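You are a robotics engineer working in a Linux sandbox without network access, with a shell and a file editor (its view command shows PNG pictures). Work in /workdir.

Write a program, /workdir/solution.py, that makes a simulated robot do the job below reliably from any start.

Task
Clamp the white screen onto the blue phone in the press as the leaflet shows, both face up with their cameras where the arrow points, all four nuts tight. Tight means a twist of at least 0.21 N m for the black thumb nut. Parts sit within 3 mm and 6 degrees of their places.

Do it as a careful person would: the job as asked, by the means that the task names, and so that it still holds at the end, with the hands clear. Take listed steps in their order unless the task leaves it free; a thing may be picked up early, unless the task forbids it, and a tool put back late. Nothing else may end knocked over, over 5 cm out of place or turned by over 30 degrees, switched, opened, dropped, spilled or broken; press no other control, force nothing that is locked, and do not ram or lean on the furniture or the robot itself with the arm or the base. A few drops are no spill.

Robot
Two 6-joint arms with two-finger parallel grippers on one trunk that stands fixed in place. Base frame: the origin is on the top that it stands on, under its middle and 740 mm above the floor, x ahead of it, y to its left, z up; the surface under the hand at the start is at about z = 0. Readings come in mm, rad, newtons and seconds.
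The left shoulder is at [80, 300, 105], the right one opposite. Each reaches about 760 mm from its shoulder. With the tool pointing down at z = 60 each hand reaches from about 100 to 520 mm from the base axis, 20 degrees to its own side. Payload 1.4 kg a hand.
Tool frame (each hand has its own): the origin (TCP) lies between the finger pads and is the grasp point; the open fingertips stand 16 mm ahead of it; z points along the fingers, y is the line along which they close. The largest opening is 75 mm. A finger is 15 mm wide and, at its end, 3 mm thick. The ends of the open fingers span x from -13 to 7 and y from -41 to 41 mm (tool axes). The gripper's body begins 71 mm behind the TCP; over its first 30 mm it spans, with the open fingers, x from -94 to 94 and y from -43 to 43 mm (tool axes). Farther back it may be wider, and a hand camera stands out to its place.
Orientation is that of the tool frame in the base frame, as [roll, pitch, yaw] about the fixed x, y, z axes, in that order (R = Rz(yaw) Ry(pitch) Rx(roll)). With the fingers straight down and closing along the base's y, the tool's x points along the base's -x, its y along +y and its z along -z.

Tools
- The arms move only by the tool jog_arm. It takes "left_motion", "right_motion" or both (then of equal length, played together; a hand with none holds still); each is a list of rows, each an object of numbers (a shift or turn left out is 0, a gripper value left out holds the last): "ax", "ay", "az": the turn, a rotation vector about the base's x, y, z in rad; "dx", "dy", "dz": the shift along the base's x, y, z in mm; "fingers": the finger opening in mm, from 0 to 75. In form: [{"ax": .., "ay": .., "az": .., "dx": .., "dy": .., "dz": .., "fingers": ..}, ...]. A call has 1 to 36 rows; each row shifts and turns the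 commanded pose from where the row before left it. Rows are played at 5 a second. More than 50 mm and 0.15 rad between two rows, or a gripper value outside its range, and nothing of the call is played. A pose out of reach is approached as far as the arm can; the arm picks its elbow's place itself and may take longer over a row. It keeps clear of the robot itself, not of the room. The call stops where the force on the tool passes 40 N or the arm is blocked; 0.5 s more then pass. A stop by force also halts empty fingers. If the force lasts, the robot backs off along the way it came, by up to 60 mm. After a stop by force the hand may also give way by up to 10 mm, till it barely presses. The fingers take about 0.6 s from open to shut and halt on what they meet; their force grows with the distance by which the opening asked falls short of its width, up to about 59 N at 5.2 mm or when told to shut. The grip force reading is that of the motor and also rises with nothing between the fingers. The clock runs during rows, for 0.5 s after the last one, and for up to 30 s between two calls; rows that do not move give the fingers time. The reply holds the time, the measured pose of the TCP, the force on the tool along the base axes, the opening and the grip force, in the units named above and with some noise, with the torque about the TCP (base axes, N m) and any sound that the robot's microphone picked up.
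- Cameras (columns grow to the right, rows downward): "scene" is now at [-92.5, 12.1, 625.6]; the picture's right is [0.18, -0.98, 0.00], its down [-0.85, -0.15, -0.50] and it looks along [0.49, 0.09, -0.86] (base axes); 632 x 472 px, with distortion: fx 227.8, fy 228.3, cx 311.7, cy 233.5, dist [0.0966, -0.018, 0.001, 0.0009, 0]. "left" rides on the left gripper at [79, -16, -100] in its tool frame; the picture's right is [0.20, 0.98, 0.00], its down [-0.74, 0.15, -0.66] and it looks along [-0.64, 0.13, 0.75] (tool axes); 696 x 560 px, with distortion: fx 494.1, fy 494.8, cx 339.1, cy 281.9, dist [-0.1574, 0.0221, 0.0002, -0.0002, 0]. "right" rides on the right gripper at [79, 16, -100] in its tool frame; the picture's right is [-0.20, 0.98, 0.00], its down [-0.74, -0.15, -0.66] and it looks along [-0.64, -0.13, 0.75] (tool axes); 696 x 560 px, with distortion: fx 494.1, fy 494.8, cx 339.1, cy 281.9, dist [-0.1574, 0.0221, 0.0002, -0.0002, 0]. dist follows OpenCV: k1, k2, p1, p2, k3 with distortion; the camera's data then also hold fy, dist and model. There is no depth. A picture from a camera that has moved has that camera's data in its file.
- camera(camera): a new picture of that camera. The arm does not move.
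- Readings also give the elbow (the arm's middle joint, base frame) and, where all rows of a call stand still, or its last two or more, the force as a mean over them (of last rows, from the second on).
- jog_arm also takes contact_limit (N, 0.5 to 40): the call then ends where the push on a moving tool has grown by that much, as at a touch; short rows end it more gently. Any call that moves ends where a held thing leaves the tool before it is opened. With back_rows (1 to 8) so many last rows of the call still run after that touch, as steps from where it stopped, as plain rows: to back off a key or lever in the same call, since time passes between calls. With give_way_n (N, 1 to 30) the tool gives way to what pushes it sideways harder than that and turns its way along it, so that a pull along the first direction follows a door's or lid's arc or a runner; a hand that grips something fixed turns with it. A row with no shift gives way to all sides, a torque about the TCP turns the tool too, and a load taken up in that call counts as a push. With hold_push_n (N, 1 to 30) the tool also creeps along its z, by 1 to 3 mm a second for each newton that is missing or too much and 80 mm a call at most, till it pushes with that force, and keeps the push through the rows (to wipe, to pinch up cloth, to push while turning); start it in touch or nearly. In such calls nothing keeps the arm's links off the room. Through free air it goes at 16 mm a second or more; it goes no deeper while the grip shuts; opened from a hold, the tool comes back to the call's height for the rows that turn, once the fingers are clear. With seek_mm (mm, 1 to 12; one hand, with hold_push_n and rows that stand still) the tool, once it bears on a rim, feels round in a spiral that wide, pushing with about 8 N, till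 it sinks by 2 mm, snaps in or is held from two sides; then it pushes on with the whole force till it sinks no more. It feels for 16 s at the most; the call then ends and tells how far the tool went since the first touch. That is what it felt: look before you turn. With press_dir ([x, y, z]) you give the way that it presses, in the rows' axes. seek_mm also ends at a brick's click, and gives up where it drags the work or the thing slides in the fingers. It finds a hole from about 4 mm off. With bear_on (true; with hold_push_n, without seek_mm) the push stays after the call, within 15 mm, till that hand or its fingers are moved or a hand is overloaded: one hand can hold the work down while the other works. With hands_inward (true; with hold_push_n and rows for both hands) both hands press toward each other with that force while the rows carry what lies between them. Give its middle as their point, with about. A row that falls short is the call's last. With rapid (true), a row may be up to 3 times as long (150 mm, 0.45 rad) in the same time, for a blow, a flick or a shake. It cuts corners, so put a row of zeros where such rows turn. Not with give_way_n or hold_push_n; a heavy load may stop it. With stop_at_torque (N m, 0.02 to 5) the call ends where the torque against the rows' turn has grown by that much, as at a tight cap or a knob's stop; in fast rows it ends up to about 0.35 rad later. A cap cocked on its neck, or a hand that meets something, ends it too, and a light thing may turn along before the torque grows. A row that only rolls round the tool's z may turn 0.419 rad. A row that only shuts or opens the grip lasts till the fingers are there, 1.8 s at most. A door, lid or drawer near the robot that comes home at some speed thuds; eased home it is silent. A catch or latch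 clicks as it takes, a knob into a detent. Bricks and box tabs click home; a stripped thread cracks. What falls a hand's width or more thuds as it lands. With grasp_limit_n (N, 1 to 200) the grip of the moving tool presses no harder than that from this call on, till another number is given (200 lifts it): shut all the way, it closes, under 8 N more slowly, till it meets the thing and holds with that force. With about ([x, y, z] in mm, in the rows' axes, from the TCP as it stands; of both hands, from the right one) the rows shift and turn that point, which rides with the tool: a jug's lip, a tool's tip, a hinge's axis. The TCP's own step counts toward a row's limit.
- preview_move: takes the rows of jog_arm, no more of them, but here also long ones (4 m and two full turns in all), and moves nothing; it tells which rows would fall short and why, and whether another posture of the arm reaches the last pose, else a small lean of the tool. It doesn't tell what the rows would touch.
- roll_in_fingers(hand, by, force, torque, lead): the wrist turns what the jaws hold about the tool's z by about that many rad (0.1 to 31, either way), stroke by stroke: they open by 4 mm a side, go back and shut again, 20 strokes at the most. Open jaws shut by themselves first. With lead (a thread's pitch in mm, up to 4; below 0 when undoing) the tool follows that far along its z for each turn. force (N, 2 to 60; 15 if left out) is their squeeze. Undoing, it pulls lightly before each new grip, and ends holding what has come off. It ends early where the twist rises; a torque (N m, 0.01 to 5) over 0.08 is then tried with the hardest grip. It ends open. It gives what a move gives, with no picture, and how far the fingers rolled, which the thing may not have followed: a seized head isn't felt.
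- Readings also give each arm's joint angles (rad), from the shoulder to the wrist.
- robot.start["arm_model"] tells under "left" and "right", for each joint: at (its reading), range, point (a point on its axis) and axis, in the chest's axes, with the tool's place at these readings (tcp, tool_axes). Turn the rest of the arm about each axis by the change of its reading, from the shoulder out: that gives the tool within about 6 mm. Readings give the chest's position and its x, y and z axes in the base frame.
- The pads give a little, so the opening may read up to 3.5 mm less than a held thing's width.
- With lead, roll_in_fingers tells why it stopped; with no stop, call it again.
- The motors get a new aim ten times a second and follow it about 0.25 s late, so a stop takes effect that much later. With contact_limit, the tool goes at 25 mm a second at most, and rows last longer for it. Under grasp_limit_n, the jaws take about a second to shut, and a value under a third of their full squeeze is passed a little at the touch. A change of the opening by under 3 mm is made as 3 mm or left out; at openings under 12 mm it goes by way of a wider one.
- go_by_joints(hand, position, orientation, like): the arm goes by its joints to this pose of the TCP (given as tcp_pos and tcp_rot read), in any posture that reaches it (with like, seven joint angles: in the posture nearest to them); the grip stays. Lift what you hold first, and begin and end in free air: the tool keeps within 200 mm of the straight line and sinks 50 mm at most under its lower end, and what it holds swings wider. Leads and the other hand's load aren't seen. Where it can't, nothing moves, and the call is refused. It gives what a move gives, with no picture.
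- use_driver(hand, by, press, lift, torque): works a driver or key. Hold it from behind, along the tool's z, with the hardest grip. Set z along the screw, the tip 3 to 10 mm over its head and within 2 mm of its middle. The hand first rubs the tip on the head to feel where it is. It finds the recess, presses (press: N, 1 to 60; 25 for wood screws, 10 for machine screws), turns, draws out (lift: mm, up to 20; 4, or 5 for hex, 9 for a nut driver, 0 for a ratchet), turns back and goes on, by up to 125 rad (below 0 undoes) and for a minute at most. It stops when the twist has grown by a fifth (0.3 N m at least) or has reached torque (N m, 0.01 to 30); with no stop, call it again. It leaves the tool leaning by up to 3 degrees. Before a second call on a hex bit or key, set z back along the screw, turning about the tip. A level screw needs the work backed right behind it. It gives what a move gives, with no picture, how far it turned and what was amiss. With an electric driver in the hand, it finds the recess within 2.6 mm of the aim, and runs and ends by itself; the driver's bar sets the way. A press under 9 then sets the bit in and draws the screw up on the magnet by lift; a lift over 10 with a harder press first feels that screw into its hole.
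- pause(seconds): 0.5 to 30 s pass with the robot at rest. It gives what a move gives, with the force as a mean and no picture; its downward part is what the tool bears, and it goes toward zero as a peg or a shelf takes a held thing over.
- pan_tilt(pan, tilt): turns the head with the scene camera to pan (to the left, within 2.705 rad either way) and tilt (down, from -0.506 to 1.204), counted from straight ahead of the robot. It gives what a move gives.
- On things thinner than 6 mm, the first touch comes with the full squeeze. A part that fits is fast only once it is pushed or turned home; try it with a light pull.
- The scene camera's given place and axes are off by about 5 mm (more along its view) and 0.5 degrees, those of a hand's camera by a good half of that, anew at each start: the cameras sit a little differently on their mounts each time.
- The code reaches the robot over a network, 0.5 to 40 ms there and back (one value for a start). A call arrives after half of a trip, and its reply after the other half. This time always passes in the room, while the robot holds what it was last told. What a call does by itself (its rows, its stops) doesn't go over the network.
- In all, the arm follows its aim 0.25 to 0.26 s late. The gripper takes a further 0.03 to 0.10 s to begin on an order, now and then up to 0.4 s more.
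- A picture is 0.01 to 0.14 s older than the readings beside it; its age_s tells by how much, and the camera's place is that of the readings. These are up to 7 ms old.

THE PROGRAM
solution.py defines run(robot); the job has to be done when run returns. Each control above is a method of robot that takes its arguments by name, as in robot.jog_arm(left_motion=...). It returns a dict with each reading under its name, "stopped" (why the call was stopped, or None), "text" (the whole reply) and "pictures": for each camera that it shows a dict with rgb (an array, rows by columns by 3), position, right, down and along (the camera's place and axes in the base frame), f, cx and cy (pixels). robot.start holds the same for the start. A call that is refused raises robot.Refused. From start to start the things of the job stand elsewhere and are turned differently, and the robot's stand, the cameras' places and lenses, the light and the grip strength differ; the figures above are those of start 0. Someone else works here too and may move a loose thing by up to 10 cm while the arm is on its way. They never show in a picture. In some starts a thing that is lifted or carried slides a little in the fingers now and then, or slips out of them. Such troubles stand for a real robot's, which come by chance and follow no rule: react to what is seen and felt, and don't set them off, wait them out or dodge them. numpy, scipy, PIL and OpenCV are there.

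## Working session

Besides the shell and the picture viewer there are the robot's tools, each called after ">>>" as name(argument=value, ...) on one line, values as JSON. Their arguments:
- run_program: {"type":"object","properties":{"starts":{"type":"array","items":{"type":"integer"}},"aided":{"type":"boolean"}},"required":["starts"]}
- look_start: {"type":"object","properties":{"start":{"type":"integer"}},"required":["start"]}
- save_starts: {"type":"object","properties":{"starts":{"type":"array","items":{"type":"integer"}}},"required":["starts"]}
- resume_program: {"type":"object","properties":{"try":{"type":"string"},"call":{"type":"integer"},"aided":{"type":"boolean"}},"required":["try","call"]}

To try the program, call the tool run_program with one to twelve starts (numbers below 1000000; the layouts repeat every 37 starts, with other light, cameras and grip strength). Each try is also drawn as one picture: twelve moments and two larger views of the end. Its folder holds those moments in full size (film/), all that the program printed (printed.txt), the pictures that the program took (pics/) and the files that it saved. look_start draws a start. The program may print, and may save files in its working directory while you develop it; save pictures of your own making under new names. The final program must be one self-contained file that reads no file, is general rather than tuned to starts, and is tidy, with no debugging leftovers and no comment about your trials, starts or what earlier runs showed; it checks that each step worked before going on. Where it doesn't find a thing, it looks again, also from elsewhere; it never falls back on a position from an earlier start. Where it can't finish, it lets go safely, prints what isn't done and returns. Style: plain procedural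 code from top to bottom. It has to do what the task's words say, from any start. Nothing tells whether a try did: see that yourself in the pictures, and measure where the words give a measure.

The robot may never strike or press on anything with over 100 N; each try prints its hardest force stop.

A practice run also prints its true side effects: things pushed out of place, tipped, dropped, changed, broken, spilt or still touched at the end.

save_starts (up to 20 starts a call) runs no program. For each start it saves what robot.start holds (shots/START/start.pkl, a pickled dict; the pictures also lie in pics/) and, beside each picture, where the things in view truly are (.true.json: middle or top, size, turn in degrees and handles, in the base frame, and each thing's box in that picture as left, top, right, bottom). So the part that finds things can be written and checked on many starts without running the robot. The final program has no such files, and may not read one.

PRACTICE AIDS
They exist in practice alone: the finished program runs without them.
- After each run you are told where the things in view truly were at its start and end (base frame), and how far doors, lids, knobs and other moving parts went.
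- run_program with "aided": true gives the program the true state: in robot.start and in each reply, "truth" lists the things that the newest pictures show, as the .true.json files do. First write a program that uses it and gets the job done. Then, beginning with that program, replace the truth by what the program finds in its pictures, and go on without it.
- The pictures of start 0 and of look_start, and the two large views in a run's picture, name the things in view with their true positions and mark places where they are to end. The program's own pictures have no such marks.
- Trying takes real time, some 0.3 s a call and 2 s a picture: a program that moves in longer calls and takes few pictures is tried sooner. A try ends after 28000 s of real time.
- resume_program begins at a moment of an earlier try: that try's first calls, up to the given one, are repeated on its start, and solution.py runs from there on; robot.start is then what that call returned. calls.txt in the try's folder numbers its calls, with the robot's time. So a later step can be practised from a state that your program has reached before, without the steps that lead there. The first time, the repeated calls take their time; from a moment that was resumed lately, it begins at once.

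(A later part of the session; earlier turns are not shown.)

```bash
cd /workdir; cat src/55_see.py src/58_survey.py
```

```text
# ---------------------------------------------------------------- looking


def view_of(picture):
    axes = np.array([picture["right"], picture["down"], picture["along"]]).T
    return dict(img=cv2.GaussianBlur(picture["rgb"].astype(np.float32), (0, 0), 0.7), f=picture["f"], fy=picture["fy"],
                cx=picture["cx"], cy=picture["cy"], dist=np.array(picture["dist"], float),
                cam=pose(picture["position"], Rotation.from_matrix(axes).as_matrix()),
                free=np.ones(picture["rgb"].shape[:2], np.uint8))


def snap(camera):
    return view_of(S["robot"].camera(camera=camera)["pictures"][camera])


def with_grey_table(view, camera):
    if camera not in S["table"]:
        S["table"][camera] = table_colour(view)
    view["img"] *= (150 / S["table"][camera]).astype(np.float32)
    return view


def paint_out(view, mask, points):
    """Clears the convex hull of these points in a mask."""
    X = apply(inv(view["cam"]), points)
    X = np.linspace(X[:, None], X[None], 7).reshape(-1, 3)
    X = X[X[:, 2] > 0.55 * np.linalg.norm(X[:, :2], axis=1)]
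    if len(X) > 2:
        cv2.fillConvexPoly(mask, cv2.convexHull(np.round(project(view, X)).astype(np.int32)), 0)


def corners_of(T, low, high):
    return apply(T, [(x, y, z) for x in (low[0], high[0]) for y in (low[1], high[1]) for z in (low[2], high[2])])


def paint_out_balls(view, balls):
    X = apply(inv(view["cam"]), balls[:, :3])
    for centre, radius in zip(X, balls[:, 3]):
        if centre[2] > radius:
            ring = circle(radius * 1.15 + 3, n=12) @ unit([np.cross(centre, (0, 1, 0)), np.cross(centre, np.cross(centre, (0, 1, 0)))])
            cv2.fillConvexPoly(view["free"], cv2.convexHull(np.round(project(view, centre + ring)).astype(np.int32)), 0)


def paint_out_arms(view, own=None):
    for hand in HANDS:
        balls = arm_balls(hand, joints_now(hand)[None], gripper_balls(hand, gap_of(hand)))[0]
        foot = S["arm"][hand]["shoulder"][0]
        paint_out_balls(view, np.vstack([balls[:2] if hand == own else balls, [(*foot[:2], z, 46) for z in (30, 70, 110, 150)]]))
        paint_out(view, view["free"], corners_of(pose(foot * (1, 1, 0)), (-42, -106, 0), (42, 106, 12)))
    paint_out_balls(view, np.array([(0, 0, 5, 50)] + [(0, 0, z, 24) for z in range(30, 450, 20)]))


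def look(hand):
    view = snap(hand)
    view.update(hand=hand, reading=reading_of(hand), cam=tool_of(hand) @ S["mount"][hand])
    view["free"] = free_of_gripper(view, S["mount"][hand], gap_of(hand))
    paint_out_arms(view, hand)
    return with_grey_table(view, hand)


def measure_mount(hand):
    """Finds how the camera sits on the gripper from the outlines of the fingers."""
    nominal = nominal_mount(hand)
    G = carried(inv(pose(nominal[:3, 3])))
    info, T = G.T @ spread(2.5, 2.5, 3.5, 0.25, 0.25, 0.25) @ G, np.eye(4)
    for k, gap in enumerate((75, 50, 25)):
        set_fingers(hand, gap)
        view, model, mean = snap(hand), finger_model(gap_of(hand)), T
        view["cam"], view["free"][440:] = nominal, 0
        if k == 0:
            T = fit(view, model, slid_to_edges(view, model, T, 28)[1], info, (12, 8, 6, 4), mean=mean)["T"]
        found = fit(view, model, T, info, (3, 2, 2), mean=mean)
        T, info = found["T"], info + found["info"]
    S["mount"][hand] = inv(T) @ nominal
    free = free_of_gripper(view, S["mount"][hand], 75)
    S["lens"][hand] = dict(view, free=cv2.erode(free, np.ones((51, 51), np.uint8), borderValue=0))


def in_the_way(leaving=None):
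    """The models and poses of all that may hide a part."""
    return [(PRESS, press_pose())] + [(KINDS[p["kind"]]["model"], p["T"]) for p in S["parts"] if p is not leaving]


def table_mask(view):
    """The pixels in which a loose part may show."""
    mask = view["free"].copy()
    paint_out(view, mask, corners_of(S["leaflet"] @ LEAFLET_FACE, (-216, -4, -1), (216, 310, 6)))
    for part in S["parts"]:
        kind = KINDS[part["kind"]]
        if part["placed"] or part is S["held"]:
            paint_out(view, mask, corners_of(part["T"], kind["low"] - 2, kind["high"] + 2))
    return mask


def on_bench(X):
    x, y = np.abs(apply(inv(press_pose()), np.c_[np.atleast_2d(X)[:, :2], np.zeros(len(np.atleast_2d(X)))]).T[:2])
    return (x < WALLS[0] - 10) & (y < WALLS[1] - 10)


def footprint(view, kind, T):
    """The pixels that a part covers."""
    mask = np.ones_like(view["free"])
    model = KINDS[kind]["model"]
    if kind == "stop":
        for low, high in (((-7, -7, 0), (8, 8, 14)), ((-21, -6, 0), (0, 3, 13)), ((-6, -21, 0), (3, 0, 13))):
            paint_out(view, mask, corners_of(T, low, high))
    else:
        cv2.fillConvexPoly(mask, cv2.convexHull(np.round(pixels_of(view, apply(T, model["X"]))).astype(np.int32)), 0)
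    return 1 - mask


# Per kind: the height and the areas of its patch of colour, and the patch's place along the part's x.
PATCHES = {"plate": (5, 5000, 30000, 0), "pad": (8, 2500, 12000, 0), "screen": (11, 1500, 8500, -2),
           "phone": (14, 1200, 4000, -15), "nut": (7, 350, 4000, 0), "stop": (7, 300, 4000, 0), "spring": (7, 120, 1500, 0)}


def guesses_for(kind, blob):
    """Poses that a part may have where this patch of colour is, and how far it may be off them."""
    x, y = blob["at"]
    if kind in ("phone", "screen"):
        height, _, _, offset = PATCHES[kind]
        rolls = [pose((0, 0, 0), turn([np.radians(a), 0, 0])) for a in (0, -12, 12, -21, 21)]
        return ([flat(x, y, height, blob["yaw"] + a) @ roll @ pose((-offset, 0, -KINDS[kind]["high"][2]))
                 for a in (0, np.pi) for roll in rolls], spread(20, 20, 10, 15, 6, 15))
    if kind == "stop":
        return ([flat(x, y, 0, a) @ flat(3.5, 3.5) for a in np.arange(24) * np.pi / 12], spread(15, 15, 2.5, 0.7, 0.7, 15))
    if kind in ROUND:
        return [flat(x, y)], spread(15, 15, 2.5, 0.7, 0.7, 0.5)
    return [flat(x, y, 0, blob["yaw"] + np.radians(a)) for a in (0, -8, 8, -20, 20)], spread(40, 40, 4, 1.5, 1.5, 15)


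def fit_blob(view, kind, blob, mask):
    guesses, prior = guesses_for(kind, blob)
    scale = view["f"] / np.linalg.norm(np.r_[blob["at"], 0] - view["cam"][:3, 3])
    small = KINDS[kind]["count"] > 1
    shift = int(np.clip(scale * (max(blob["size"][0] / 2 - 12, 4) if small else 30), 6, 70))
    reaches = (6, 4, 3, 2, 2) if small else (14, 9, 6, 4, 3, 2, 2)
    found = best_fit(view, KINDS[kind]["model"], guesses, prior, shift, reaches, [(PRESS, press_pose())], keep=3 if small else 5)
    if found["match"] < (0.76 if kind in ("stop", "nut", "phone") else 0.7):
        return None
    i = visible_edges(view, KINDS[kind]["model"], found["T"], [] if small else [(PRESS, press_pose())])[0]
    whole = dict(view, free=np.ones((3000, 3000), np.uint8), cx=view["cx"] + 1000, cy=view["cy"] + 1000)
    shown = len(i) / len(visible_edges(whole, KINDS[kind]["model"], found["T"])[0])
    covered = footprint(view, kind, found["T"])
    filled = mask[(covered > 0) & (view["free"] > 0)].mean() if kind not in ("phone", "screen") else 1
    if shown < (0.8 if small else 0.45) or filled < (0.7 if small else 0.6):
        return None
    return dict(found, kind=kind, covered=covered, worth=found["match"] + 0.4 * (shown - 1) - view["f"] / scale / 1500)


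def spot_parts(view):
    """The loose parts that a hand's picture shows."""
    allowed, spotted = table_mask(view), []
    masks = {colour: coloured(view, colour) for colour in ("dark", "red", "yellow", "green")}
    for group in (["plate"], ["phone", "screen"], ["pad"], ["nut", "stop"], ["nut", "stop"], ["spring"], ["spring"]):
        if all(sum(p["kind"] == kind and p["placed"] for p in S["parts"]) == KINDS[kind]["count"] for kind in group):
            continue
        mask = masks[KINDS[group[0]]["colour"]]
        height, least, most = PATCHES[group[0]][0], min(PATCHES[k][1] for k in group), max(PATCHES[k][2] for k in group)
        patches = cv2.morphologyEx(mask * allowed, cv2.MORPH_OPEN, np.ones((3, 3), np.uint8))
        for blob in blobs(view, patches, height, least, most):
            sight = np.r_[blob["at"], 0] - view["cam"][:3, 3]
            if not on_bench(blob["at"]) or np.linalg.norm(sight) > 600 or not mask_at(allowed | ~patches, blob["pixel"]):
                continue
            fits = [fit_blob(view, kind, blob, mask) for kind in group if PATCHES[kind][1] < blob["area"] < PATCHES[kind][2]]
            best = max(filter(None, fits), key=lambda f: f["match"], default=None)
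            if best and allowed[best["covered"] > 0].mean() > 0.4:
                spotted.append(best)
                allowed = allowed * (1 - cv2.dilate(best["covered"], np.ones((7, 7), np.uint8)))
                if best["kind"] == "plate":
                    paint_out(view, allowed, corners_of(best["T"], (-17, -17, 0), (17, 17, 36)))
    return spotted

# ---------------------------------------------------------------- searching the bench


def vantage_points(hand):
    """Joint angles from which the hand's camera looks down on the bench."""
    foot = S["arm"][hand]["shoulder"][0] * (1, 1, 0)
    poses = [pose(foot + (r * np.cos(a), r * np.sin(a), z), aimed(a + b, lean, a + b))
             for a in np.arange(-1.8, 1.81, 0.2) for r in (170, 230, 290, 350, 410) for z in (135, 190)
             for b in (-1.4, -0.7, 0, 0.7, 1.4) for lean in (-0.4, -0.1, 0.2)]
    q = joints_of(hand, np.array(poses))
    q = q[leeway(hand, q) > 0.12]
    return q[clearance(hand, q, gripper_balls(hand, 75), fixed_boxes()) > 22]


def sight(hand, cameras, X):
    """How well the hand's camera sees the points from each of these poses (0 to 1)."""
    way = X - cameras[:, None, :3, 3]
    local, distance = way @ cameras[:, :3, :3], np.linalg.norm(way, axis=-1)
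    inside = mask_at(S["lens"][hand]["free"], project(S["lens"][hand], local)) & (local[..., 2] > 0.6 * distance)
    return inside * np.clip((600 - distance) / 250, 0, 1) * np.clip((-way[..., 2] / distance - 0.35) / 0.35, 0, 1)


def outlooks(hand, X):
    """The hand's vantage points, and how well each shows the points."""
    q = S["vantage"][hand]
    cameras = np.array_split(tool_for(hand, q) @ S["mount"][hand], 20)
    return q, np.vstack([sight(hand, some, X).astype(np.float32) for some in cameras])


def go_to_best(hand, q, worth):
    """Takes the hand to the vantage point that is worth most and can be reached; gives its index, or None."""
    for k in np.argsort(-worth)[:40]:
        if worth[k] > 0 and clearance(hand, q[k:k + 1], gripper_balls(hand, 75), obstacles(hand, passing=True))[0] > 12:
            if travel(hand, tool_for(hand, q[k]), 75):
                return k
    return None


def see_leaflet(view):
    """Improves the leaflet's pose with what a hand's picture shows of it."""
    T, doubt = S["leaflet"], S["leaflet doubt"]
    shift = int(np.clip(2.5 * np.sqrt(np.trace(doubt[:3, :3])), 6, 40))
    found = best_fit(view, LEAFLET, [T], np.linalg.inv(doubt), shift, (9, 6, 4, 3, 2, 2), mean=T)
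    if found["match"] > 0.5 and found["length"] > 200:
        noise = np.linalg.inv(found["info"] / 20 + spread(99, 99, 99, 30, 30, 30)) + np.linalg.inv(spread(2, 2, 2, 0.4, 0.4, 0.4))
        gain = doubt @ np.linalg.inv(doubt + noise)
        T = T @ stepped(gain @ step_of(inv(T) @ found["T"]))
        S["leaflet"], S["leaflet doubt"] = flat(*T[:2, 3], 0, yaw_of(T)), doubt - gain @ doubt


def calibrate(hand):
    """Looks at the press from several sides, to learn the arm's errors."""
    q, seen = outlooks(hand, apply(press_pose(), at_height(np.vstack([POSTS, PINS / 2, [(0, 0)]]), SLAB_TOP)))
    worth, good = seen.mean(1), 0
    for _ in range(8):
        k = go_to_best(hand, q, worth)
        if k is None:
            break
        good += learn_from_press(look(hand)) is not None
        if good == 3:
            return True
        worth = worth * (1 - 0.9 * np.exp(-((q - q[k]) ** 2).sum(1) / 1.5))
    return good > 1


def loose(kind):
    return [part for part in S["parts"] if part["kind"] == kind and not part["placed"]]


def lacking(kinds):
    return [kind for kind in kinds if sum(part["kind"] == kind for part in S["parts"]) < KINDS[kind]["count"]]


def is_gone(view, part):
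    """Whether a picture plainly shows the bare bench where the part was."""
    kind = KINDS[part["kind"]]
    X = apply(part["T"], at_height(np.vstack([circle(r, n=8) for r in (5.5, 7)]), kind["high"][2]))
    X = np.vstack([X, apply(part["T"], [(x, 0, kind["high"][2]) for x in np.linspace(kind["low"][0], 0, 8)[2:-2]])])
    uv, eye = pixels_of(view, X), view["cam"][:3, 3]
    if not mask_at(view["free"], uv).all() or not 0 < apply(inv(view["cam"]), X)[0, 2] < 450:
        return False
    if any(hidden_by(model["bodies"], apply(inv(T), X), apply(inv(T), eye)).any() for model, T in in_the_way(part)):
        return False
    return not mask_at(cv2.dilate(coloured(view, kind["colour"]), np.ones((15, 15), np.uint8)), uv).any()


def note_parts(view):
    """Brings the list of loose parts up to date with a picture."""
    spotted = spot_parts(view)
    S["parts"] = [part for part in S["parts"] if part["placed"] or part is S["held"] or not is_gone(view, part)]
    for found in spotted:
        new = dict(kind=found["kind"], T=found["T"], placed=False, failed=[], worth=found["worth"])
        single = KINDS[found["kind"]]["count"] == 1
        same = [part for part in S["parts"] if (single and part["kind"] == new["kind"])
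                or (not part["placed"] and np.linalg.norm(middle_of(part) - middle_of(new)) < 18)]
        if not same:
            S["parts"].append(new)
        elif not same[0]["placed"] and same[0] is not S["held"] and new["worth"] > same[0]["worth"]:
            same[0].update(new)


def middle_of(part):
    kind = KINDS[part["kind"]]
    return apply(part["T"], (kind["low"] + kind["high"]) / 2)


def search(kinds, around=None, views=30):
    """Looks over the bench, first around a point, until all parts of these kinds are known."""
    X = at_height(np.stack(np.meshgrid(np.arange(-60, 800, 30), np.arange(-900, 901, 30)), -1).reshape(-1, 2), 5)
    X = X[on_bench(X) & (np.abs(apply(inv(S["leaflet"]), X)[:, :2] - (0, 100)) > (200, 190)).any(1)]
    centre, radius = (press_pose()[:3, 3], 350) if around is None else (around, 110)
    weight = 1 / (1 + (np.linalg.norm(X - centre, axis=1) / radius) ** 4)
    options = {hand: outlooks(hand, X) for hand in HANDS}
    for _ in range(views):
        if not lacking(kinds):
            break
        worth = {hand: options[hand][1] @ weight * (0.6 if S["parked"][hand] else 1) for hand in HANDS}
        worth = {hand: w * S["dice"].uniform(0.85, 1, len(w)) for hand, w in worth.items()}
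        hand = max(HANDS, key=lambda h: worth[h].max())
        q, seen = options[hand]
        k = go_to_best(hand, q, worth[hand])
        if k is None:
            seen[np.argsort(-worth[hand])[:40]] = 0
            continue
        view = look(hand)
        learn_from_press(view, in_the_way()[1:])
        see_leaflet(view)
        note_parts(view)
        hidden = hidden_by(PRESS["bodies"], apply(inv(press_pose()), X), apply(inv(press_pose()), view["cam"][:3, 3]))
        weight = weight * (1 - np.where(hidden, 0.4, 0.9) * seen[k])
        seen[((q - q[k]) ** 2).sum(1) < 0.2] = 0
    return not lacking(kinds)


def find_fixtures():
    """Finds the press and the leaflet with the head's camera, turning the head if it must."""
    view = view_of(S["reply"]["pictures"]["scene"])
    for pan, tilt in ((0, 1.0), (0.4, 0.9), (-0.4, 0.9), (0, 0.75), (None, None)):
        press = find_press(with_grey_table(view, "scene"))
        if press["match"] > 0.4:
            leaflet = find_leaflet(view, press["T"])
            if leaflet["match"] > 0.3:
                begin_filter(press["T"])
                S["leaflet"] = flat(*leaflet["T"][:2, 3], 0, yaw_of(leaflet["T"]))
                S["leaflet doubt"] = np.linalg.inv(spread(10, 7, 2, 0.5, 0.5, 2))
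                return True
        if pan is not None:
            S["reply"] = S["robot"].pan_tilt(pan=pan, tilt=tilt)
            view = snap("scene")
    return False


def get_ready():
    """Finds the press, measures the hands and finds the parts; tells whether the work can begin."""
    S.update(arm={hand: arm_of(S["reply"], hand) for hand in HANDS}, parts=[], held=None, parked=dict.fromkeys(HANDS, False),
             mount={}, table={}, lens={}, vantage={}, dice=np.random.default_rng(0))
    S["home"] = {hand: reading_of(hand) for hand in HANDS}
    S["aim"] = dict(S["home"])
    if not find_fixtures():
        return False
    for hand in HANDS:
        measure_mount(hand)
        S["vantage"][hand] = vantage_points(hand)
    for hand in HANDS:
        park(hand)
    if not all(calibrate(hand) for hand in HANDS):
        return False
    search(KINDS)
    return True
```

```bash
cd /workdir; cat src/60_plan.py src/65_handle.py
```

```text
# ---------------------------------------------------------------- choosing grips
# A grip is the tool's pose in the part's frame. A seat names a grip: the point (x, y) between the pads, and the
# tool's yaw, its lean about the line along which it closes, and its roll. Goals are poses of a part.

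NEVER = 1e6
PAD_POINT = np.array([-1.5, 0, 11])
LEANS = (0, 0.13, 0.26, 0.39, 0.52, 0.62, 0.7, 0.77, -0.13, -0.26, -0.39, -0.5)
ROLLS = (0.1, -0.1, 0.2, -0.2, 0.28, -0.28)
TIP_HEIGHT = {"screen": 1.5, "plate": 15.0}
SHOVE_GAP = 68


def slots_of(kind):
    """The places of the parts of a kind, in the press's frame."""
    if kind == "stop":
        return [flat(*pin, SLAB_TOP, -k * np.pi / 2) for k, pin in enumerate(PINS)]
    if kind in ROUND:
        return [flat(*post, 40 if kind == "spring" else 59) for post in POSTS]
    return [flat(0, 0, {"phone": SLAB_TOP, "screen": 22, "pad": 24, "plate": 34}[kind])]


def free_slots(kind):
    taken = [part["slot"] for part in S["parts"] if part["kind"] == kind and part["placed"]]
    return [k for k in range(KINDS[kind]["count"]) if k not in taken]


def alike(kind, goal):
    """All poses that are as good as this one."""
    count = 24 if kind in ROUND else 2 if kind in ("pad", "plate") else 1
    return np.array([goal @ flat(0, 0, 0, a) for a in np.arange(count) * 2 * np.pi / count])


def tips_of(gap):
    return np.array([(x, side * (gap / 2 + y), 16.1) for side in (1, -1) for x in (-6.6, 5.8) for y in (0, 2.8)])


def on_press(part):
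    return bool((np.abs(apply(inv(press_pose()), part["T"][:3, 3])[:2]) < (120, 60)).all())


def on_side(part):
    return abs(part["T"][2, 2]) < 0.5


def lowest_of(part):
    kind = KINDS[part["kind"]]
    return corners_of(part["T"], kind["low"] + (1, 1, 0), kind["high"] - (1, 1, 0))[:, 2].min()


def grip_at(seat, gap, height):
    """The grip for a seat, with the lowest fingertip at a height."""
    x, y, yaw, lean, roll = seat
    R = turn([0, 0, yaw]) @ turn([roll, 0, 0]) @ aimed(0, lean)
    grip = pose((x, y, 0) - R @ PAD_POINT, R)
    return lifted(grip, height - apply(grip, tips_of(gap))[:, 2].min())


def tool_on(part, seat):
    """The tool's pose for taking a part by a seat; the fingertips stay above what the part rests on."""
    width, height = KINDS[part["kind"]]["width"], TIP_HEIGHT.get(part["kind"], 2.5)
    tool = part["T"] @ grip_at(seat, width, height)
    return lifted(tool, max(0, lowest_of(part) + min(height, 2.5) - apply(tool, tips_of(width))[:, 2].min()))


def seats_for(part, rolls):
    """The ways to take a part, and what speaks against each."""
    kind = part["kind"]
    if kind == "stop":
        spots = [(-2, -6.5, 0), (-2, -6.5, np.pi), (-6.5, -2, np.pi / 2), (-6.5, -2, -np.pi / 2)]
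    elif kind in ROUND or kind == "plate":
        spots = [(0, 0, a) for a in np.arange(24) * np.pi / 12]
    else:
        spots = [(x, 0, a) for x in (0, -14, 14, -26, 26) for a in (0, np.pi)]
    leans = LEANS + ((0.85,) if kind == "plate" else ())
    seats = np.array([(*spot, lean, roll) for spot in spots for lean in leans for roll in rolls])
    off_middle = (seats[:, 0] / 16) ** 2 * (kind != "stop")
    return seats, 3 * np.abs(seats[:, 3]) + 4 * seats[:, 3] ** 4 + off_middle + 60 * seats[:, 4] ** 2


def backed(tools, height):
    """Tool poses drawn up by a height, and a little back where they lean."""
    tools, way = tools.copy(), UP - tools[..., :3, 2]
    tools[..., :3, 3] += height * way / way[..., 2:]
    return tools


def cost_of(hand, stages, gap, boxes, least=0.0):
    """What speaks against taking the tool through the stages; each stage holds a pose for every choice."""
    q = joints_of(hand, np.array(stages))
    room = leeway(hand, q).min(0)
    cost, good = np.full(len(room), NEVER), np.flatnonzero(room > 0.05)
    if len(good):
        clear = clearance(hand, q[:, good].reshape(-1, 6), gripper_balls(hand, gap), boxes, 8)
        clear = clear.reshape(len(stages), -1).min(0)
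        cost[good] = np.where(clear > least, 6 * np.maximum(0.35 - room[good], 0) + (8 - clear) ** 2 / 14, NEVER)
    return cost


def cost_of_failures(hand, part, tools):
    """Speaks against tool poses that are like those that have failed on this part."""
    cost = np.zeros(len(tools))
    for failed_hand, failed in part["failed"]:
        unlike = 2 * np.linalg.norm((tools - failed)[:, :3, :3], axis=(1, 2))
        cost += 3 * (failed_hand == hand) * np.exp(-unlike - np.linalg.norm((tools - failed)[:, :3, 3], axis=1) / 25)
    return cost


def hover_height(goal):
    return max(POST_TOP + 12 - goal[2, 3], 14) if goal[2, 3] > 5 else 35


def best_goal(hand, part, grip, goal, boxes):
    """For a part held by this grip: the cost of the best of the alike goals, and that goal."""
    goals, high = alike(part["kind"], goal), hover_height(goal)
    stages = [lifted(goals @ grip, h) for h in (4 if part["kind"] == "screen" else 1.5, high / 3, high)]
    cost = cost_of(hand, stages, KINDS[part["kind"]]["width"] + 6, boxes)
    return cost.min(), goals[np.argmin(cost)]


def pick_options(hand, part, rolls=(0,)):
    """The seats by which a hand can take a part: cost, seat and opening, the best first."""
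    seats, dislike = seats_for(part, rolls)
    tools, boxes = np.array([tool_on(part, seat) for seat in seats]), obstacles(hand, [part])
    gaps = np.minimum(KINDS[part["kind"]]["width"] + np.array([16, 10, 6, 4]), 75)
    stages = [backed(tools, h) for h in (0, 14, 40)]
    costs = np.array([cost_of(hand, stages, gap, boxes) + extra for gap, extra in zip(gaps, (0, 0.8, 2.5, 4))])
    cost = costs.min(0) + dislike + cost_of_failures(hand, part, tools)
    return [(cost[k], seats[k], gaps[np.argmin(costs[:, k])]) for k in np.argsort(cost) if cost[k] < NEVER]


def direct_plan(part, goal, options):
    """The best way to take a part to a goal in one grip, given each hand's options."""
    best = dict(cost=NEVER)
    for hand in HANDS:
        boxes, tried = obstacles(hand, [part]), set()
        for cost, seat, gap in options[hand]:
            cost += 0.3 * S["parked"][hand]
            if cost < best["cost"] and not (part["kind"] in ROUND and tuple(seat[3:]) in tried):
                tried.add(tuple(seat[3:]))
                cost += best_goal(hand, part, inv(part["T"]) @ tool_on(part, seat), goal, boxes)[0]
                if cost < best["cost"]:
                    best = dict(cost=cost, hand=hand, seat=seat, gap=gap, goal=goal, part=part, tool=tool_on)
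    return best


def free_spots(part):
    """Poses in which a part may lie on the bench with room all round, the handiest first."""
    kind, draw = KINDS[part["kind"]], np.random.default_rng(0)
    spots = np.array([flat(x, y, 0, a) for x, y, a in draw.uniform((110, -480, -np.pi), (520, 480, np.pi), (3000, 3))])
    outline = [(x, y, 4) for x in np.linspace(kind["low"][0], kind["high"][0], 2 + int(kind["high"][0] / 12))
               for y in np.linspace(kind["low"][1], kind["high"][1], 2 + int(kind["high"][1] / 12))]
    X = np.array(outline) @ np.swapaxes(spots[:, :3, :3], 1, 2) + spots[:, None, :3, 3]
    room = np.full(len(spots), 40.0)
    for into, half, margin in obstacles(HANDS[0], [part]) + [box(press_pose() @ T, *STAND) for T in STANDS]:
        room = np.minimum(room, np.linalg.norm(np.maximum(np.abs(apply(into, X)) - half, 0), axis=-1).min(1) - margin)
    far = np.linalg.norm(spots[:, :3, 3] - (press_pose()[:3, 3] + part["T"][:3, 3]) / 2, axis=1)
    return spots[room > 12][np.argsort((far - 6 * room)[room > 12])]


def relay_plan(part, goal):
    """The best way to lay a part down where it can be taken better; a small one may be taken askew for that."""
    best, found = dict(cost=NEVER), 0
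    rolls = (0,) + ROLLS * (KINDS[part["kind"]]["count"] > 1)
    options = {hand: pick_options(hand, part, rolls)[:30] for hand in HANDS}
    for spot in free_spots(part)[:250]:
        first = direct_plan(part, spot, options)
        if first["cost"] < best["cost"]:
            kept, part["T"] = part["T"], spot
            first["cost"] += direct_plan(part, goal, {hand: pick_options(hand, part) for hand in HANDS})["cost"]
            part["T"] = kept
            found += first["cost"] < NEVER
            best = min(best, first, key=lambda plan: plan["cost"])
        if found == 8:
            break
    return dict(best, slot=None)


def leans_on_stand(part):
    """Whether a phone or a screen has slid off its stand, so that one long edge is on the bench."""
    return part["kind"] in ("phone", "screen") and abs(part["T"][2, 1]) > 0.14 and lowest_of(part) < 5


def tool_beside(part, seat):
    """The tool's pose with one finger just outside the low edge of a leaning part; seat[1] is the room left there."""
    x, room, yaw, lean, _ = seat
    kind, side = KINDS[part["kind"]], np.sign(part["T"][2, 1])
    edge = apply(part["T"], (x, -side * kind["high"][1], kind["high"][2]))
    grip = grip_at((0, side * (SHOVE_GAP / 2 - room), yaw, lean, 0.04 * side * np.cos(yaw)), SHOVE_GAP, 1.5)
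    return flat(*edge[:2], lowest_of(part), yaw_of(part["T"])) @ grip


def shove_of(part):
    """The shift that brings a leaning part's middle well over its stand."""
    slope = part["T"][2, 1]
    return pose(unit(part["T"][:3, 1] * (1, 1, 0)) * np.sign(slope) * min(STAND[1][2] / abs(slope) - 15, 40))


def shove_plan(part):
    """The best way to push a leaning part back onto its stand."""
    best = dict(cost=NEVER)
    seats = np.array([(x, room, yaw, lean, 0) for x in (0, -12, 12, -24, 24, -36, 36) for room in (4, 2.5, 1.2)
                      for yaw in (0, np.pi) for lean in LEANS])
    tools = np.array([tool_beside(part, seat) for seat in seats])
    stages = [backed(T, h) for T in (tools, shove_of(part) @ tools) for h in (0, 14, 40)]
    for hand in HANDS:
        cost = cost_of(hand, stages, SHOVE_GAP, obstacles(hand, [part]), -1) + cost_of_failures(hand, part, tools)
        cost += 5 * np.abs(seats[:, 3]) + (seats[:, 0] / 18) ** 2 + 5 / seats[:, 1]
        if cost.min() < best["cost"]:
            best = dict(cost=cost.min(), hand=hand, seat=seats[np.argmin(cost)], gap=SHOVE_GAP, part=part, tool=tool_beside)
    return best


def plan_for(kind):
    """Which loose part of a kind goes next, to which slot, and how."""
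    parts, slots = loose(kind), free_slots(kind)
    goals = [press_pose() @ slots_of(kind)[k] for k in slots]
    plans = []
    for part in parts:
        options = {hand: pick_options(hand, part) for hand in HANDS}
        plans.append([direct_plan(part, goal, options) for goal in goals])
    costs = np.array([[min(plan["cost"], 20) for plan in row] for row in plans])
    for i, j in sorted(zip(*linear_sum_assignment(costs)), key=lambda pair: costs[pair]):
        part, plan = parts[i], dict(plans[i][j], slot=slots[j])
        if leans_on_stand(part) and (kind == "screen" or plan["cost"] > 5):
            shove = shove_plan(part)
            if shove["cost"] < NEVER:
                return shove
        if plan["cost"] > (NEVER - 1 if kind == "screen" else 9):
            plan = min(plan, relay_plan(part, goals[j]), key=lambda p: p["cost"] + 2 * (p["slot"] is None))
        if plan["cost"] < NEVER:
            return plan
    return None

# ---------------------------------------------------------------- taking a part


def refit(view, part, prior, shift, changes=(np.eye(4),)):
    """Fits a part near where it is thought to be, trying each of these changes to its pose."""
    model = KINDS[part["kind"]]["model"]
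    if part is S["held"] and part["kind"] in SOFT:
        model = narrowed(model, min((gap_of(view["hand"]) + SOFT[part["kind"]]) / KINDS[part["kind"]]["width"], 1))
    reaches = (8, 6, 4, 3, 2, 2) if shift > 10 else (5, 4, 3, 2, 2)
    return best_fit(view, model, [part["T"] @ change for change in changes], prior, shift, reaches, in_the_way(part))


def see_lying(view, part, doubt):
    """Improves the pose of a loose part; tells whether it is still there."""
    slant = 2 if part["kind"] in ("phone", "screen") or on_press(part) else 0.4
    prior = spread(doubt, doubt, doubt / 2, slant, slant, 0.1 if part["kind"] in ROUND else doubt)
    if on_side(part):
        prior = spread(doubt, doubt, doubt, doubt, doubt, 0.1)
    scale = view["f"] / np.linalg.norm(view["cam"][:3, 3] - part["T"][:3, 3])
    turns = (0, np.pi) if part["kind"] == "screen" and doubt > 5 else (0,)
    found = refit(view, part, prior, int(2 * doubt * scale), [flat(0, 0, 0, a) for a in turns])
    if found["match"] < 0.62 or found["length"] < 60:
        return False
    part.update(T=found["T"], worth=1)
    return True


def see_held(view):
    """Finds how the held part sits in the fingers, trying ever greater slips; tells whether it was seen."""
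    part, tool = S["held"], tool_of(view["hand"])
    kind, pads = part["kind"], S["grip"] @ pose(PAD_POINT)
    part["T"], G = tool @ inv(S["grip"]), carried(inv(pads))
    roll = {"spring": 8, "nut": 2, "stop": 2, "screen": 2}.get(kind, 0.6)
    best = dict(match=0.0)
    for doubt, pitches in ((2, [0]), (5, [0, -0.15, 0.15]), (9, [0, -0.3, 0.3, -0.6, 0.6, -0.9, 0.9, -1.2, 1.2])):
        prior = G.T @ spread(doubt, 0.4, doubt, roll, 1.5 * doubt, doubt if kind == "plate" else 0.6) @ G
        found = refit(view, part, prior, 5 * doubt, [pads @ pose(R=turn([0, a, 0])) @ inv(pads) for a in pitches])
        best = found if found["match"] > best["match"] + 0.05 else best
        if best["match"] > 0.72:
            break
    if best["match"] < 0.55:
        return False
    part["T"], S["grip"] = best["T"], inv(best["T"]) @ tool
    return True


def free_height(hand, tool, lift, least):
    """How far a tool pose must be lifted to be clear for a journey."""
    boxes, balls = obstacles(hand, passing=True), np.vstack([gripper_balls(hand, 75), load_balls()])
    heights = least + np.arange(0, 80, 10)
    q = joints_of(hand, np.array([lift(tool, h) for h in heights]))
    return heights[np.argmax(np.where(leeway(hand, q) > 0.02, clearance(hand, q, balls, boxes, 9), -99))]


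def rise(hand, least=25):
    """Lifts the tool clear; a part that it holds on the press comes straight off the posts first."""
    first = 12 if S["held"] is None else max(12, on_press(S["held"]) * (POST_TOP + 3 - (tool_of(hand) @ inv(S["grip"]))[2, 3]))
    tool = lifted(tool_of(hand), first)
    stopped = move(hand, [tool, backed(tool, free_height(hand, tool, backed, max(least - first, 0)))], step=15)
    allow_for_lag(hand)
    return not stopped


def holds(hand):
    return -9 < gap_of(hand) - KINDS[S["held"]["kind"]]["width"] < 3


def grip_on(hand, part, meant):
    """The grip after the fingers have shut and drawn the part into their middle."""
    if part["kind"] in ROUND:
        part["T"] = part["T"] @ flat(0, 0, 0, yaw_of(inv(part["T"]) @ meant @ pose(R=DOWN)))
    return inv(part["T"]) @ meant @ stepped(step_of(inv(meant) @ tool_of(hand)) * (1, 0, 1, 0, 1, 0))


def approach(plan):
    """Brings the open fingers down at the plan's part; gives the pose that they were meant to reach, or None."""
    hand, part, seat, tool_at_part = plan["hand"], plan["part"], plan["seat"], plan["tool"]
    kind, planned, tool = KINDS[part["kind"]], part["T"], tool_at_part(part, seat)
    part["failed"].append((hand, tool))
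    if not travel(hand, backed(tool, free_height(hand, tool, backed, 45)), plan["gap"]):
        return None
    view = look(hand)
    learn_from_press(view, in_the_way()[1:])
    for other in S["parts"]:
        if other is not part and not other["placed"] and np.linalg.norm(middle_of(other) - middle_of(part)) < 130:
            see_lying(view, other, 5)
    if not see_lying(view, part, 6):
        forget(part, planned[:3, 3])
        note_parts(view)
        return None
    shift, angle = gap_between(planned, part["T"])
    stages = [backed(tool_at_part(part, seat)[None], h) for h in (0, 14)]
    if shift > 15 or angle > 0.3 or cost_of(hand, stages, plan["gap"], obstacles(hand, [part]), -1.5)[0] == NEVER:
        part["failed"] = part["failed"][:-1] if shift > 2 else part["failed"]
        return None
    top = corners_of(part["T"], kind["low"], kind["high"])[:, 2].max() + 28 * (part["kind"] == "plate")
    over = top - apply(tool_at_part(part, seat), tips_of(plan["gap"]))[:, 2].min()
    settle(hand, backed(tool_at_part(part, seat), over + 4), 2, 3)
    if see_lying(look(hand), part, 2):
        tool = tool_at_part(part, seat)
        settle(hand, backed(tool, over + 2), 1.2, 3)
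        move(hand, [tool], step=6)
        if np.linalg.norm(way_between(tool_of(hand), tool)[:3]) > 1.5:
            allow_for_lag(hand)
            move(hand, [tool], step=6)
        if way_between(tool, tool_of(hand))[2] < 3.5:
            if part["kind"] == "screen":
                move(hand, [lifted(tool, -4.5)], step=2)
            return tool
    rise(hand)
    return None


def take(plan):
    """Picks up the plan's part and lifts it; tells whether the hand has it."""
    hand, part, tool = plan["hand"], plan["part"], approach(plan)
    if tool is None:
        return False
    set_fingers(hand, 0, KINDS[part["kind"]]["squeeze"], rest=2)
    S["held"], S["grip"] = part, grip_on(hand, part, tool)
    if not holds(hand):
        let_go(hand, plan["gap"])
        return False
    if not (rise(hand) and holds(hand)):
        get_rid_of_load(hand)
        return False
    see_held(look(hand), 2.5)
    return True


def shove(plan):
    """Pushes a leaning part by its low edge until it tips flat onto its stand."""
    hand, part, tool = plan["hand"], plan["part"], approach(plan)
    if tool is not None:
        shift = shove_of(part)
        move(hand, [shift @ lifted(tool, -3 * (part["kind"] == "screen"))], step=5)
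        move(hand, [pose(0.9 * shift[:3, 3]) @ lifted(tool, 4)])
        part["T"] = flat(*(shift @ part["T"])[:2, 3], STAND[1][2] - 1, yaw_of(part["T"]))
        rise(hand)


def let_go(hand, gap):
    set_fingers(hand, gap, rest=2)
    S["held"] = None
    return rise(hand)


# ---------------------------------------------------------------- putting a part in its place

# How far above its place a part first meets what guides it.
ENTRY = {"stop": 12, "phone": 14, "screen": 6, "pad": 4, "plate": 34, "spring": 28, "nut": 9}


def see_press(hand):
    """Looks at the held part and at the press; gives the press's pose as the hand sees it."""
    view = look(hand)
    S["held"]["T"] = tool_of(hand) @ inv(S["grip"])
    found = learn_from_press(view, in_the_way()[1:])
    see_held(view, 1.5) or see_held(view, 5)
    return press_pose() if found is None else found["T"]


def put(plan):
    """Carries the held part to its slot and lowers it in; tells whether it went in."""
    hand, part = plan["hand"], S["held"]
    kind = part["kind"]
    cost, goal = best_goal(hand, part, S["grip"], press_pose() @ slots_of(kind)[plan["slot"]], obstacles(hand))
    slot = inv(press_pose()) @ goal
    if not travel(hand, lifted(goal, hover_height(goal)) @ S["grip"]):
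        return False
    for attempt in range(6):
        for height in (ENTRY[kind] + 9, ENTRY[kind] + 3)[attempt > 0:]:
            if not holds(hand):
                return False
            goal = see_press(hand) @ slot
            settle(hand, lifted(goal, height) @ S["grip"], 0.8 if height < ENTRY[kind] + 5 else 2, 4)
        tool = goal @ S["grip"]
        if kind == "screen":
            tool = lifted(tool, max(0, 22 - apply(tool, tips_of(59))[:, 2].min()))
        if lower_in(hand, kind, tool):
            part.update(T=press_pose() @ slot, placed=True, slot=plan["slot"])
            return True
        move(hand, [lifted(goal, ENTRY[kind] + 5) @ S["grip"]], step=6)
        allow_for_lag(hand)
    return False


def lower_in(hand, kind, tool):
    """Lowers the tool to its pose, stirring where the part catches; tells whether it got there."""
    first = max(ENTRY[kind] - 6, 0)
    for radius in (0, 1.2, 2.2):
        ring = [pose((x, y, first)) @ tool for x, y in circle(radius, n=8)] if radius else []
        stopped = move(hand, ring + [lifted(tool, first)], step=3)
        if not stopped and way_between(tool, tool_of(hand))[2] < first + 3:
            stopped = move(hand, [lifted(tool, -1.5)], step=5)
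            return not stopped and way_between(tool, tool_of(hand))[2] < 2.5
    return False


def lay_down(hand, spot):
    """Lays the held part on a free spot of the bench."""
    part = S["held"]
    cost, goal = best_goal(hand, part, S["grip"], spot, obstacles(hand))
    tool = goal @ S["grip"]
    if cost >= NEVER or not travel(hand, lifted(tool, free_height(hand, tool, lifted, 35))):
        return False
    move(hand, [lifted(tool, 10)], step=15)
    move(hand, [lifted(tool, -8)], step=4, contact_limit=7)
    part["T"] = tool_of(hand) @ inv(S["grip"])
    part.update(T=flat(*part["T"][:2, 3], min(part["T"][2, 3], 0), yaw_of(part["T"])), failed=[])
    let_go(hand, min(KINDS[part["kind"]]["width"] + 12, 75))
    return True


def check_place(hand, part):
    """Looks whether a part is in its slot; if it is not, the part counts as loose again."""
    for again in (False, True):
        if again:
            rise(hand, 40)
        view = look(hand)
        press = learn_from_press(view, in_the_way()[1:])
        found = refit(view, part, spread(3, 3, 3, 3, 3, 0.1 if part["kind"] in ROUND else 3), 25 if again else 10)
        if found["match"] > 0.5:
            seen = press_pose() @ inv(press["T"]) @ found["T"] if press else found["T"]
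            shift, angle = gap_between(part["T"], seen)
            if shift < 2.6 and angle < np.radians(6 if part["kind"] in ROUND else 4):
                return
    part["placed"] = False
    if found["match"] > 0.6:
        part["T"] = seen
    else:
        forget(part, part["T"][:3, 3])
```

```bash
cd /workdir; cat src/70_screw.py src/80_main.py; cat ev.sh; cat dv.py
```

```text
# ---------------------------------------------------------------- screwing the nuts down
# A stance is a hand, its grip on a nut, and the angles about the post at which its strokes begin and end.

PITCH = 1.25
SNUG = 53.5  # the height at which a nut is about to touch its spring
TIGHT = 0.38  # N m as read: well over the 0.21 that is asked, as the reading includes the joints' friction


def round_nut(nut, grip, angles):
    return np.array([flat(*nut["T"][:3, 3], a) @ grip for a in angles])


def best_stance(nut):
    """The stance that gives long strokes with little lean, or None."""
    best, angles = dict(worth=-NEVER), np.arange(48) * np.pi / 24
    for hand in HANDS:
        boxes = obstacles(hand, [nut])
        for lean in (0, 0.1, 0.2, 0.3, 0.4, 0.52):
            grip = inv(nut["T"]) @ tool_on(nut, (0, 0, 0, lean, 0))
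            tools = round_nut(nut, grip, angles)
            good = (cost_of(hand, [tools], 42, boxes) < NEVER) & (leeway(hand, joints_of(hand, tools)) > 0.08)
            good &= np.abs(joints_of(hand, tools)[:, 5]) < 1.85
            count, first = max((np.argmin(np.roll(good, -k)), k) for k in range(len(good)))
            end, span = angles[first], angles[max(count - 1, 0)]
            way_in = cost_of(hand, [backed(round_nut(nut, grip, [end + span / 2]), 92 - nut["T"][2, 3])], 44, boxes)[0]
            worth = span - 3 * lean - 0.3 * S["parked"][hand]
            if span > 0.7 and way_in < NEVER and worth > best["worth"]:
                best = dict(worth=worth, hand=hand, nut=nut, grip=grip, lean=lean, begin=end + span, end=end, middle=end + span / 2)
    return best if "hand" in best else None


def see_nut(hand, nut):
    """Measures where a nut is on its post; tells whether it was seen."""
    view = look(hand)
    learn_from_press(view, in_the_way()[1:])
    found = refit(view, nut, spread(0.7, 0.7, 4, 1, 1, 0.1), 14)
    if found["match"] > 0.6:
        nut["T"] = flat(*found["T"][:3, 3])
    return found["match"] > 0.6


def come_to_nut(nut):
    """Brings open fingers round a nut on its post; gives the stance, or None."""
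    stance = best_stance(nut)
    if stance is None:
        return None
    hand, grip, middle = stance["hand"], stance["grip"], [stance["middle"]]
    if not travel(hand, backed(round_nut(nut, grip, middle)[0], 92 - nut["T"][2, 3]), 44):
        return None
    settle(hand, backed(round_nut(nut, grip, middle)[0], 15), 1.5, 2)
    see_nut(hand, nut)
    return stance if settle(hand, round_nut(nut, grip, middle)[0], 1, 3) else None


def angle_of(stance):
    return stance["middle"] + wrap(yaw_of(tool_of(stance["hand"]) @ inv(stance["grip"])) - stance["middle"])


def swing(stance, to, fingers, **options):
    """Sets the fingers, then turns the tool about the nut to an angle."""
    at = angle_of(stance)
    quick = stance["lean"] < 0.15 and abs(to - at) > 1
    angles = np.linspace(at, to, 2 + int(abs(to - at) / (0.4 if quick else 0.14)))[1:]
    return move(stance["hand"], round_nut(stance["nut"], stance["grip"], angles), fingers, wait=1, rapid=quick, **options)


def swing_open(stance, to):
    """Takes the twist off, opens the fingers and turns to an angle."""
    hand = stance["hand"]
    if twist_on(hand) > 0.2:
        move(hand, round_nut(stance["nut"], stance["grip"], [angle_of(stance)]))
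    if swing(stance, to, 40):
        swing(stance, to, 40)
    allow_for_lag(hand)


def twist_on(hand):
    """The torque against the tool's roll, as it acts about the post."""
    along = tool_of(hand)[:3, 2]
    return S["reply"][hand + "_wrist_torque"] @ along / along[2]


def turn_nut(nut, most, until, step, squeeze):
    """Turns a nut step by step, by so much at most or until the twist is reached; notes the turn and the twist."""
    nut.update(turned=0.0, twist=0.0)
    stance = come_to_nut(nut)
    if stance is None:
        return
    hand = stance["hand"]
    for _ in range(60):
        if angle_of(stance) - stance["end"] < 0.3:
            swing_open(stance, stance["begin"])
        before = angle_of(stance)
        stopped = swing(stance, max(before - min(step, most - nut["turned"] + 0.2), stance["end"]), 0, grasp_limit_n=squeeze)
        if gap_of(hand) < 26:
            break
        turned = before - angle_of(stance)
        nut.update(turned=nut["turned"] + turned, twist=twist_on(hand), T=lifted(nut["T"], -PITCH * turned / (2 * np.pi)))
        if stopped or nut["twist"] > until or nut["turned"] > most:
            break
    swing_open(stance, stance["middle"])
    see_nut(hand, nut)
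    rise(hand, 30)


def tighten_nuts():
    """Runs the nuts down, then goes round them crosswise until none gives any more; tells whether all are tight."""
    nuts = sorted((part for part in S["parts"] if part["kind"] == "nut"), key=lambda nut: (0, 2, 1, 3).index(nut["slot"]))
    for nut in nuts:
        for _ in range(3):
            if nut["T"][2, 3] > SNUG + 1.5:
                turn_nut(nut, (nut["T"][2, 3] - SNUG) / PITCH * 2 * np.pi, 0.17, 4, 20)
    for nut in nuts:
        turn_nut(nut, 16, 0.2, 0.9, 50)
    for _ in range(6):
        for nut in nuts:
            turn_nut(nut, 12, TIGHT, 0.45, 200)
        if all(nut["twist"] > TIGHT and nut["turned"] < 1.5 for nut in nuts):
            break
    return all(nut["twist"] > 0.3 and nut["T"][2, 3] < SNUG + 1 for nut in nuts)

# ---------------------------------------------------------------- the job


def count_placed(kind):
    return sum(part["kind"] == kind and part["placed"] for part in S["parts"])


def forget(part, near):
    S["parts"] = [other for other in S["parts"] if other is not part]
    S["last seen"] = near


def get_rid_of_load(hand):
    """Lays down what the hand still holds, or notes that it has lost it."""
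    part = S["held"]
    if not holds(hand):
        forget(part, tool_of(hand)[:3, 3] * (1, 1, 0))
        return let_go(hand, 75)
    rise(hand)
    return any(lay_down(hand, spot) for spot in free_spots(part)[:300])


def fit_one(kind):
    """Makes one attempt to bring a part of this kind to its place."""
    if lacking([kind]):
        search([kind], S.get("last seen"), 20)
    plan = plan_for(kind) if loose(kind) else None
    if plan is None:
        for part in loose(kind):
            forget(part, middle_of(part))
    elif plan["tool"] is tool_beside:
        shove(plan)
    elif take(plan):
        hand, part = plan["hand"], plan["part"]
        if not (lay_down(hand, plan["goal"]) if plan["slot"] is None else put(plan)):
            get_rid_of_load(hand)
        elif part["placed"]:
            let_go(hand, KINDS[kind]["width"] + 7)
            check_place(hand, part)


def do_kind(kind):
    for _ in range(6 + 3 * KINDS[kind]["count"]):
        if count_placed(kind) < KINDS[kind]["count"]:
            fit_one(kind)
    return count_placed(kind) == KINDS[kind]["count"]


def do_job():
    """Does the steps in their order; gives what is left undone."""
    if not get_ready():
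        return "all of it: the press was not found"
    for k, kind in enumerate(KINDS):
        if not do_kind(kind):
            return "putting in place: " + ", ".join(list(KINDS)[k:]) + "; tightening the nuts"
    return None if tighten_nuts() else "tightening the nuts"


def run(robot):
    S.clear()
    S.update(robot=robot, reply=robot.start)
    undone = do_job()
    for hand in HANDS if S["mount"] else ():
        park(hand)
    print("Not done: " + undone if undone else "Done: the screen is clamped on the phone and all four nuts are tight.")
#!/bin/bash
# events of a run
for d in runs/$1*; do echo "== $d: $(tail -1 $d/printed.txt | cut -c1-100)"; grep -E "FAILED|TAKE False|PUT False|SITS False|RID|LAID|STOP|SOUND|None|slot shove" $d/log.txt | cut -c1-${2:-130} | head -${3:-14}; done
import glob,json,pickle,sys,time
for f in sorted(glob.glob('/workdir/src/[0-9]*.py')):
    exec(compile(open(f).read(),f,'exec'))
from sheet import sheet
np.set_printoptions(precision=2,suppress=True,linewidth=200)
def rawview(p):
    R=np.array([p['right'],p['down'],p['along']]).T; U,_,V=np.linalg.svd(R)
    im=p['rgb']
    return dict(rgb=im,img=cv2.GaussianBlur(im.astype(np.float32),(0,0),0.7),f=p['f'],fy=p['fy'],cx=p['cx'],cy=p['cy'],dist=np.array(p['dist'],float),cam=pose(p['position'],U@V),free=np.ones(im.shape[:2],np.uint8))
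def fileview(path):
    p=json.load(open(path+'.json')); p['rgb']=cv2.imread(path+'.png')[:,:,::-1].copy(); return rawview(p)
def overlay(view,items,s=2,gamma=0.7,crop=None,reach=3,rot=True):
    im=(255*(view['rgb'][:,:,::-1]/255.)**gamma).astype(np.uint8)
    im=cv2.resize(im,None,fx=s,fy=s,interpolation=cv2.INTER_CUBIC)
    for it in items:
        model,T=it[:2]
        i,uv,n,c,w=visible_edges(view,model,T,it[2] if len(it)>2 else ())
        if not len(i): continue
        o,t=find_edges(view,uv,n,c,reach)
        for u,oo,tt in zip(uv,o,t):
            col=(0,255,0) if abs(oo)<0.5 and tt>0.3 else (0,255,255) if abs(oo)<1 and tt>0.3 else (255,0,0) if tt<=0.3 else (0,0,255)
            cv2.circle(im,(int(((u[0]+.5)*s-.5)*16),int(((u[1]+.5)*s-.5)*16)),14,col,-1,cv2.LINE_AA,4)
    if crop is not None:
        x,y,r=[int(v*s) for v in crop]; im=np.pad(im,((r,r),(r,r),(0,0)))[max(y,0):y+2*r,max(x,0):x+2*r]
    return im[::-1,::-1].copy() if rot else im
def mount_fit(views,h,gaps):
    M=nominal_mount(h); T=None
    c=M[:3,3]; A=np.eye(6); A[:3,3:]=-np.array([[0,-c[2],c[1]],[c[2],0,-c[0]],[-c[1],c[0],0]])
    info=A.T@spread(2.5,2.5,3.5,0.25,0.25,0.25)@A; mean=np.eye(4)
    for v,g in zip(views,gaps):
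        v=dict(v); v['cam']=M; v['free']=np.ones_like(v['free']); v['free'][440:]=0
        m=finger_model(g)
        if T is None:
            sc,T=slid_to_edges(v,m,np.eye(4),28); T=fit(v,m,T,info,(12,8,6,4),mean=mean)['T']
        r=fit(v,m,T,info,(3,2,2),mean=mean); T=mean=r['T']; info=info+r['info']
    return inv(T)@M
def toolpose(last,h): return pose(last[h+'_tcp_pos'],Rotation.from_euler('xyz',last[h+'_tcp_rot']).as_matrix())
def balanced(v,tab=None):
    tab=table_colour(v) if tab is None else tab
    v['img']=(v['img']*(150/tab)).astype(np.float32); v['tab']=tab; return v
def setup(s,L=None,M=None):
    import mont
    st=mont.load(s); S['arm']={h:arm_of(st,h) for h in HANDS}
    v=balanced(rawview(st['pictures']['scene'])); begin_filter(find_press(v)['T']); S['tab']={}
    if M is None:
        from lg import pic
        M={}
        for h in HANDS:
            ls=[l for l in L if l['name']=='fing' and l['cam']==h][:5]
            M[h]=mount_fit([rawview(pic(l)) for l in ls],h,[l['last'][h+'_finger_gap'] for l in ls])
    S['mount']=M
def handview(p,h,last=None,gap=75.1):
    v=rawview(p) if isinstance(p,dict) else fileview(p); M=S['mount'][h]
    T=toolpose(last,h) if last else v['cam']@inv(S['given'][h])
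    if last: gap=last[h+'_finger_gap']; S.setdefault('given',{})[h]=inv(T)@v['cam']
    v.update(hand=h,reading=T,cam=corrected(h,T)@M); v['free']=free_of_gripper(v,M,gap)
    if h not in S['tab']: S['tab'][h]=table_colour(v)
    return balanced(v,S['tab'][h])
def topdown(v,T,z,a,b,s=6):
    g=np.stack(np.meshgrid(np.arange(-a,a,1/s),-np.arange(-b,b,1/s)),-1); uv=pixels_of(v,apply(T,np.dstack([g,np.full(g.shape[:2],z)]))).astype(np.float32)
    im=cv2.remap(v['rgb'][:,:,::-1].copy(),uv,None,cv2.INTER_CUBIC)
    for x in range(-int(a//10)*10,int(a),10): cv2.line(im,(int((x+a)*s),0),(int((x+a)*s),8 if x else 20),(0,255,255))
    for y in range(-int(b//10)*10,int(b),10): cv2.line(im,(0,int((b-y)*s)),(8 if y else 20,int((b-y)*s)),(0,255,255))
    return im
def state0(s,last=None):
    import mont
    S.update(pickle.load(open(f'S{s}.pkl','rb'))); S['parts']=[]; S['held']=None; S['leaflet']=pickle.load(open('leaf.pkl','rb'))[s]
def fullview(l):
    S['reply']=l['last']; v=handview(l['reply']['pictures'][l['cam']],l['cam'],l['last']); paint_out_arms(v,l['cam']); return v
def loadp(run,n):
    import glob
    d=pickle.load(open(glob.glob(f'/workdir/runs/{run}*/st/p{n}.pkl')[0],'rb'))
    v=d.pop('view'); v['rgb']=cv2.imdecode(d.pop('jpg'),1); v['free']=np.unpackbits(d.pop('free')).reshape(v['rgb'].shape[:2])
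    S.update(d); v['img']=cv2.GaussianBlur(v['rgb'].astype(np.float32),(0,0),0.7)*(150/S['table'][v['hand']]).astype(np.float32); return v
def ps(T): return '(%.1f %.1f %.1f y%.1f t%.1f)'%(*T[:3,3],np.degrees(yaw_of(T)),np.degrees(tilt_of(T)))
def cropat(v,X,r=110,s=2,items=(),gamma=0.8):
    u=pixels_of(v,X); return overlay(v,items,s,gamma,crop=(max(0,min(u[0],696)),max(0,min(u[1],560)),r))
def loadst(run,name):
    import glob
    S.clear(); S.update(pickle.load(open(glob.glob(f'/workdir/runs/{run}*/st/{name}.pkl')[0],'rb')))
def loadv(f):
    d=pickle.load(open(f,'rb')); v=d.pop('view'); v['rgb']=cv2.imdecode(d.pop('jpg'),1); v['free']=np.unpackbits(d.pop('free')).reshape(v['rgb'].shape[:2]); S.update(d); S.setdefault('leaflet doubt',np.eye(6)); v['img']=cv2.GaussianBlur(v['rgb'].astype(np.float32),(0,0),0.7)*(150/S['table'][v['hand']]).astype(np.float32); return v
```

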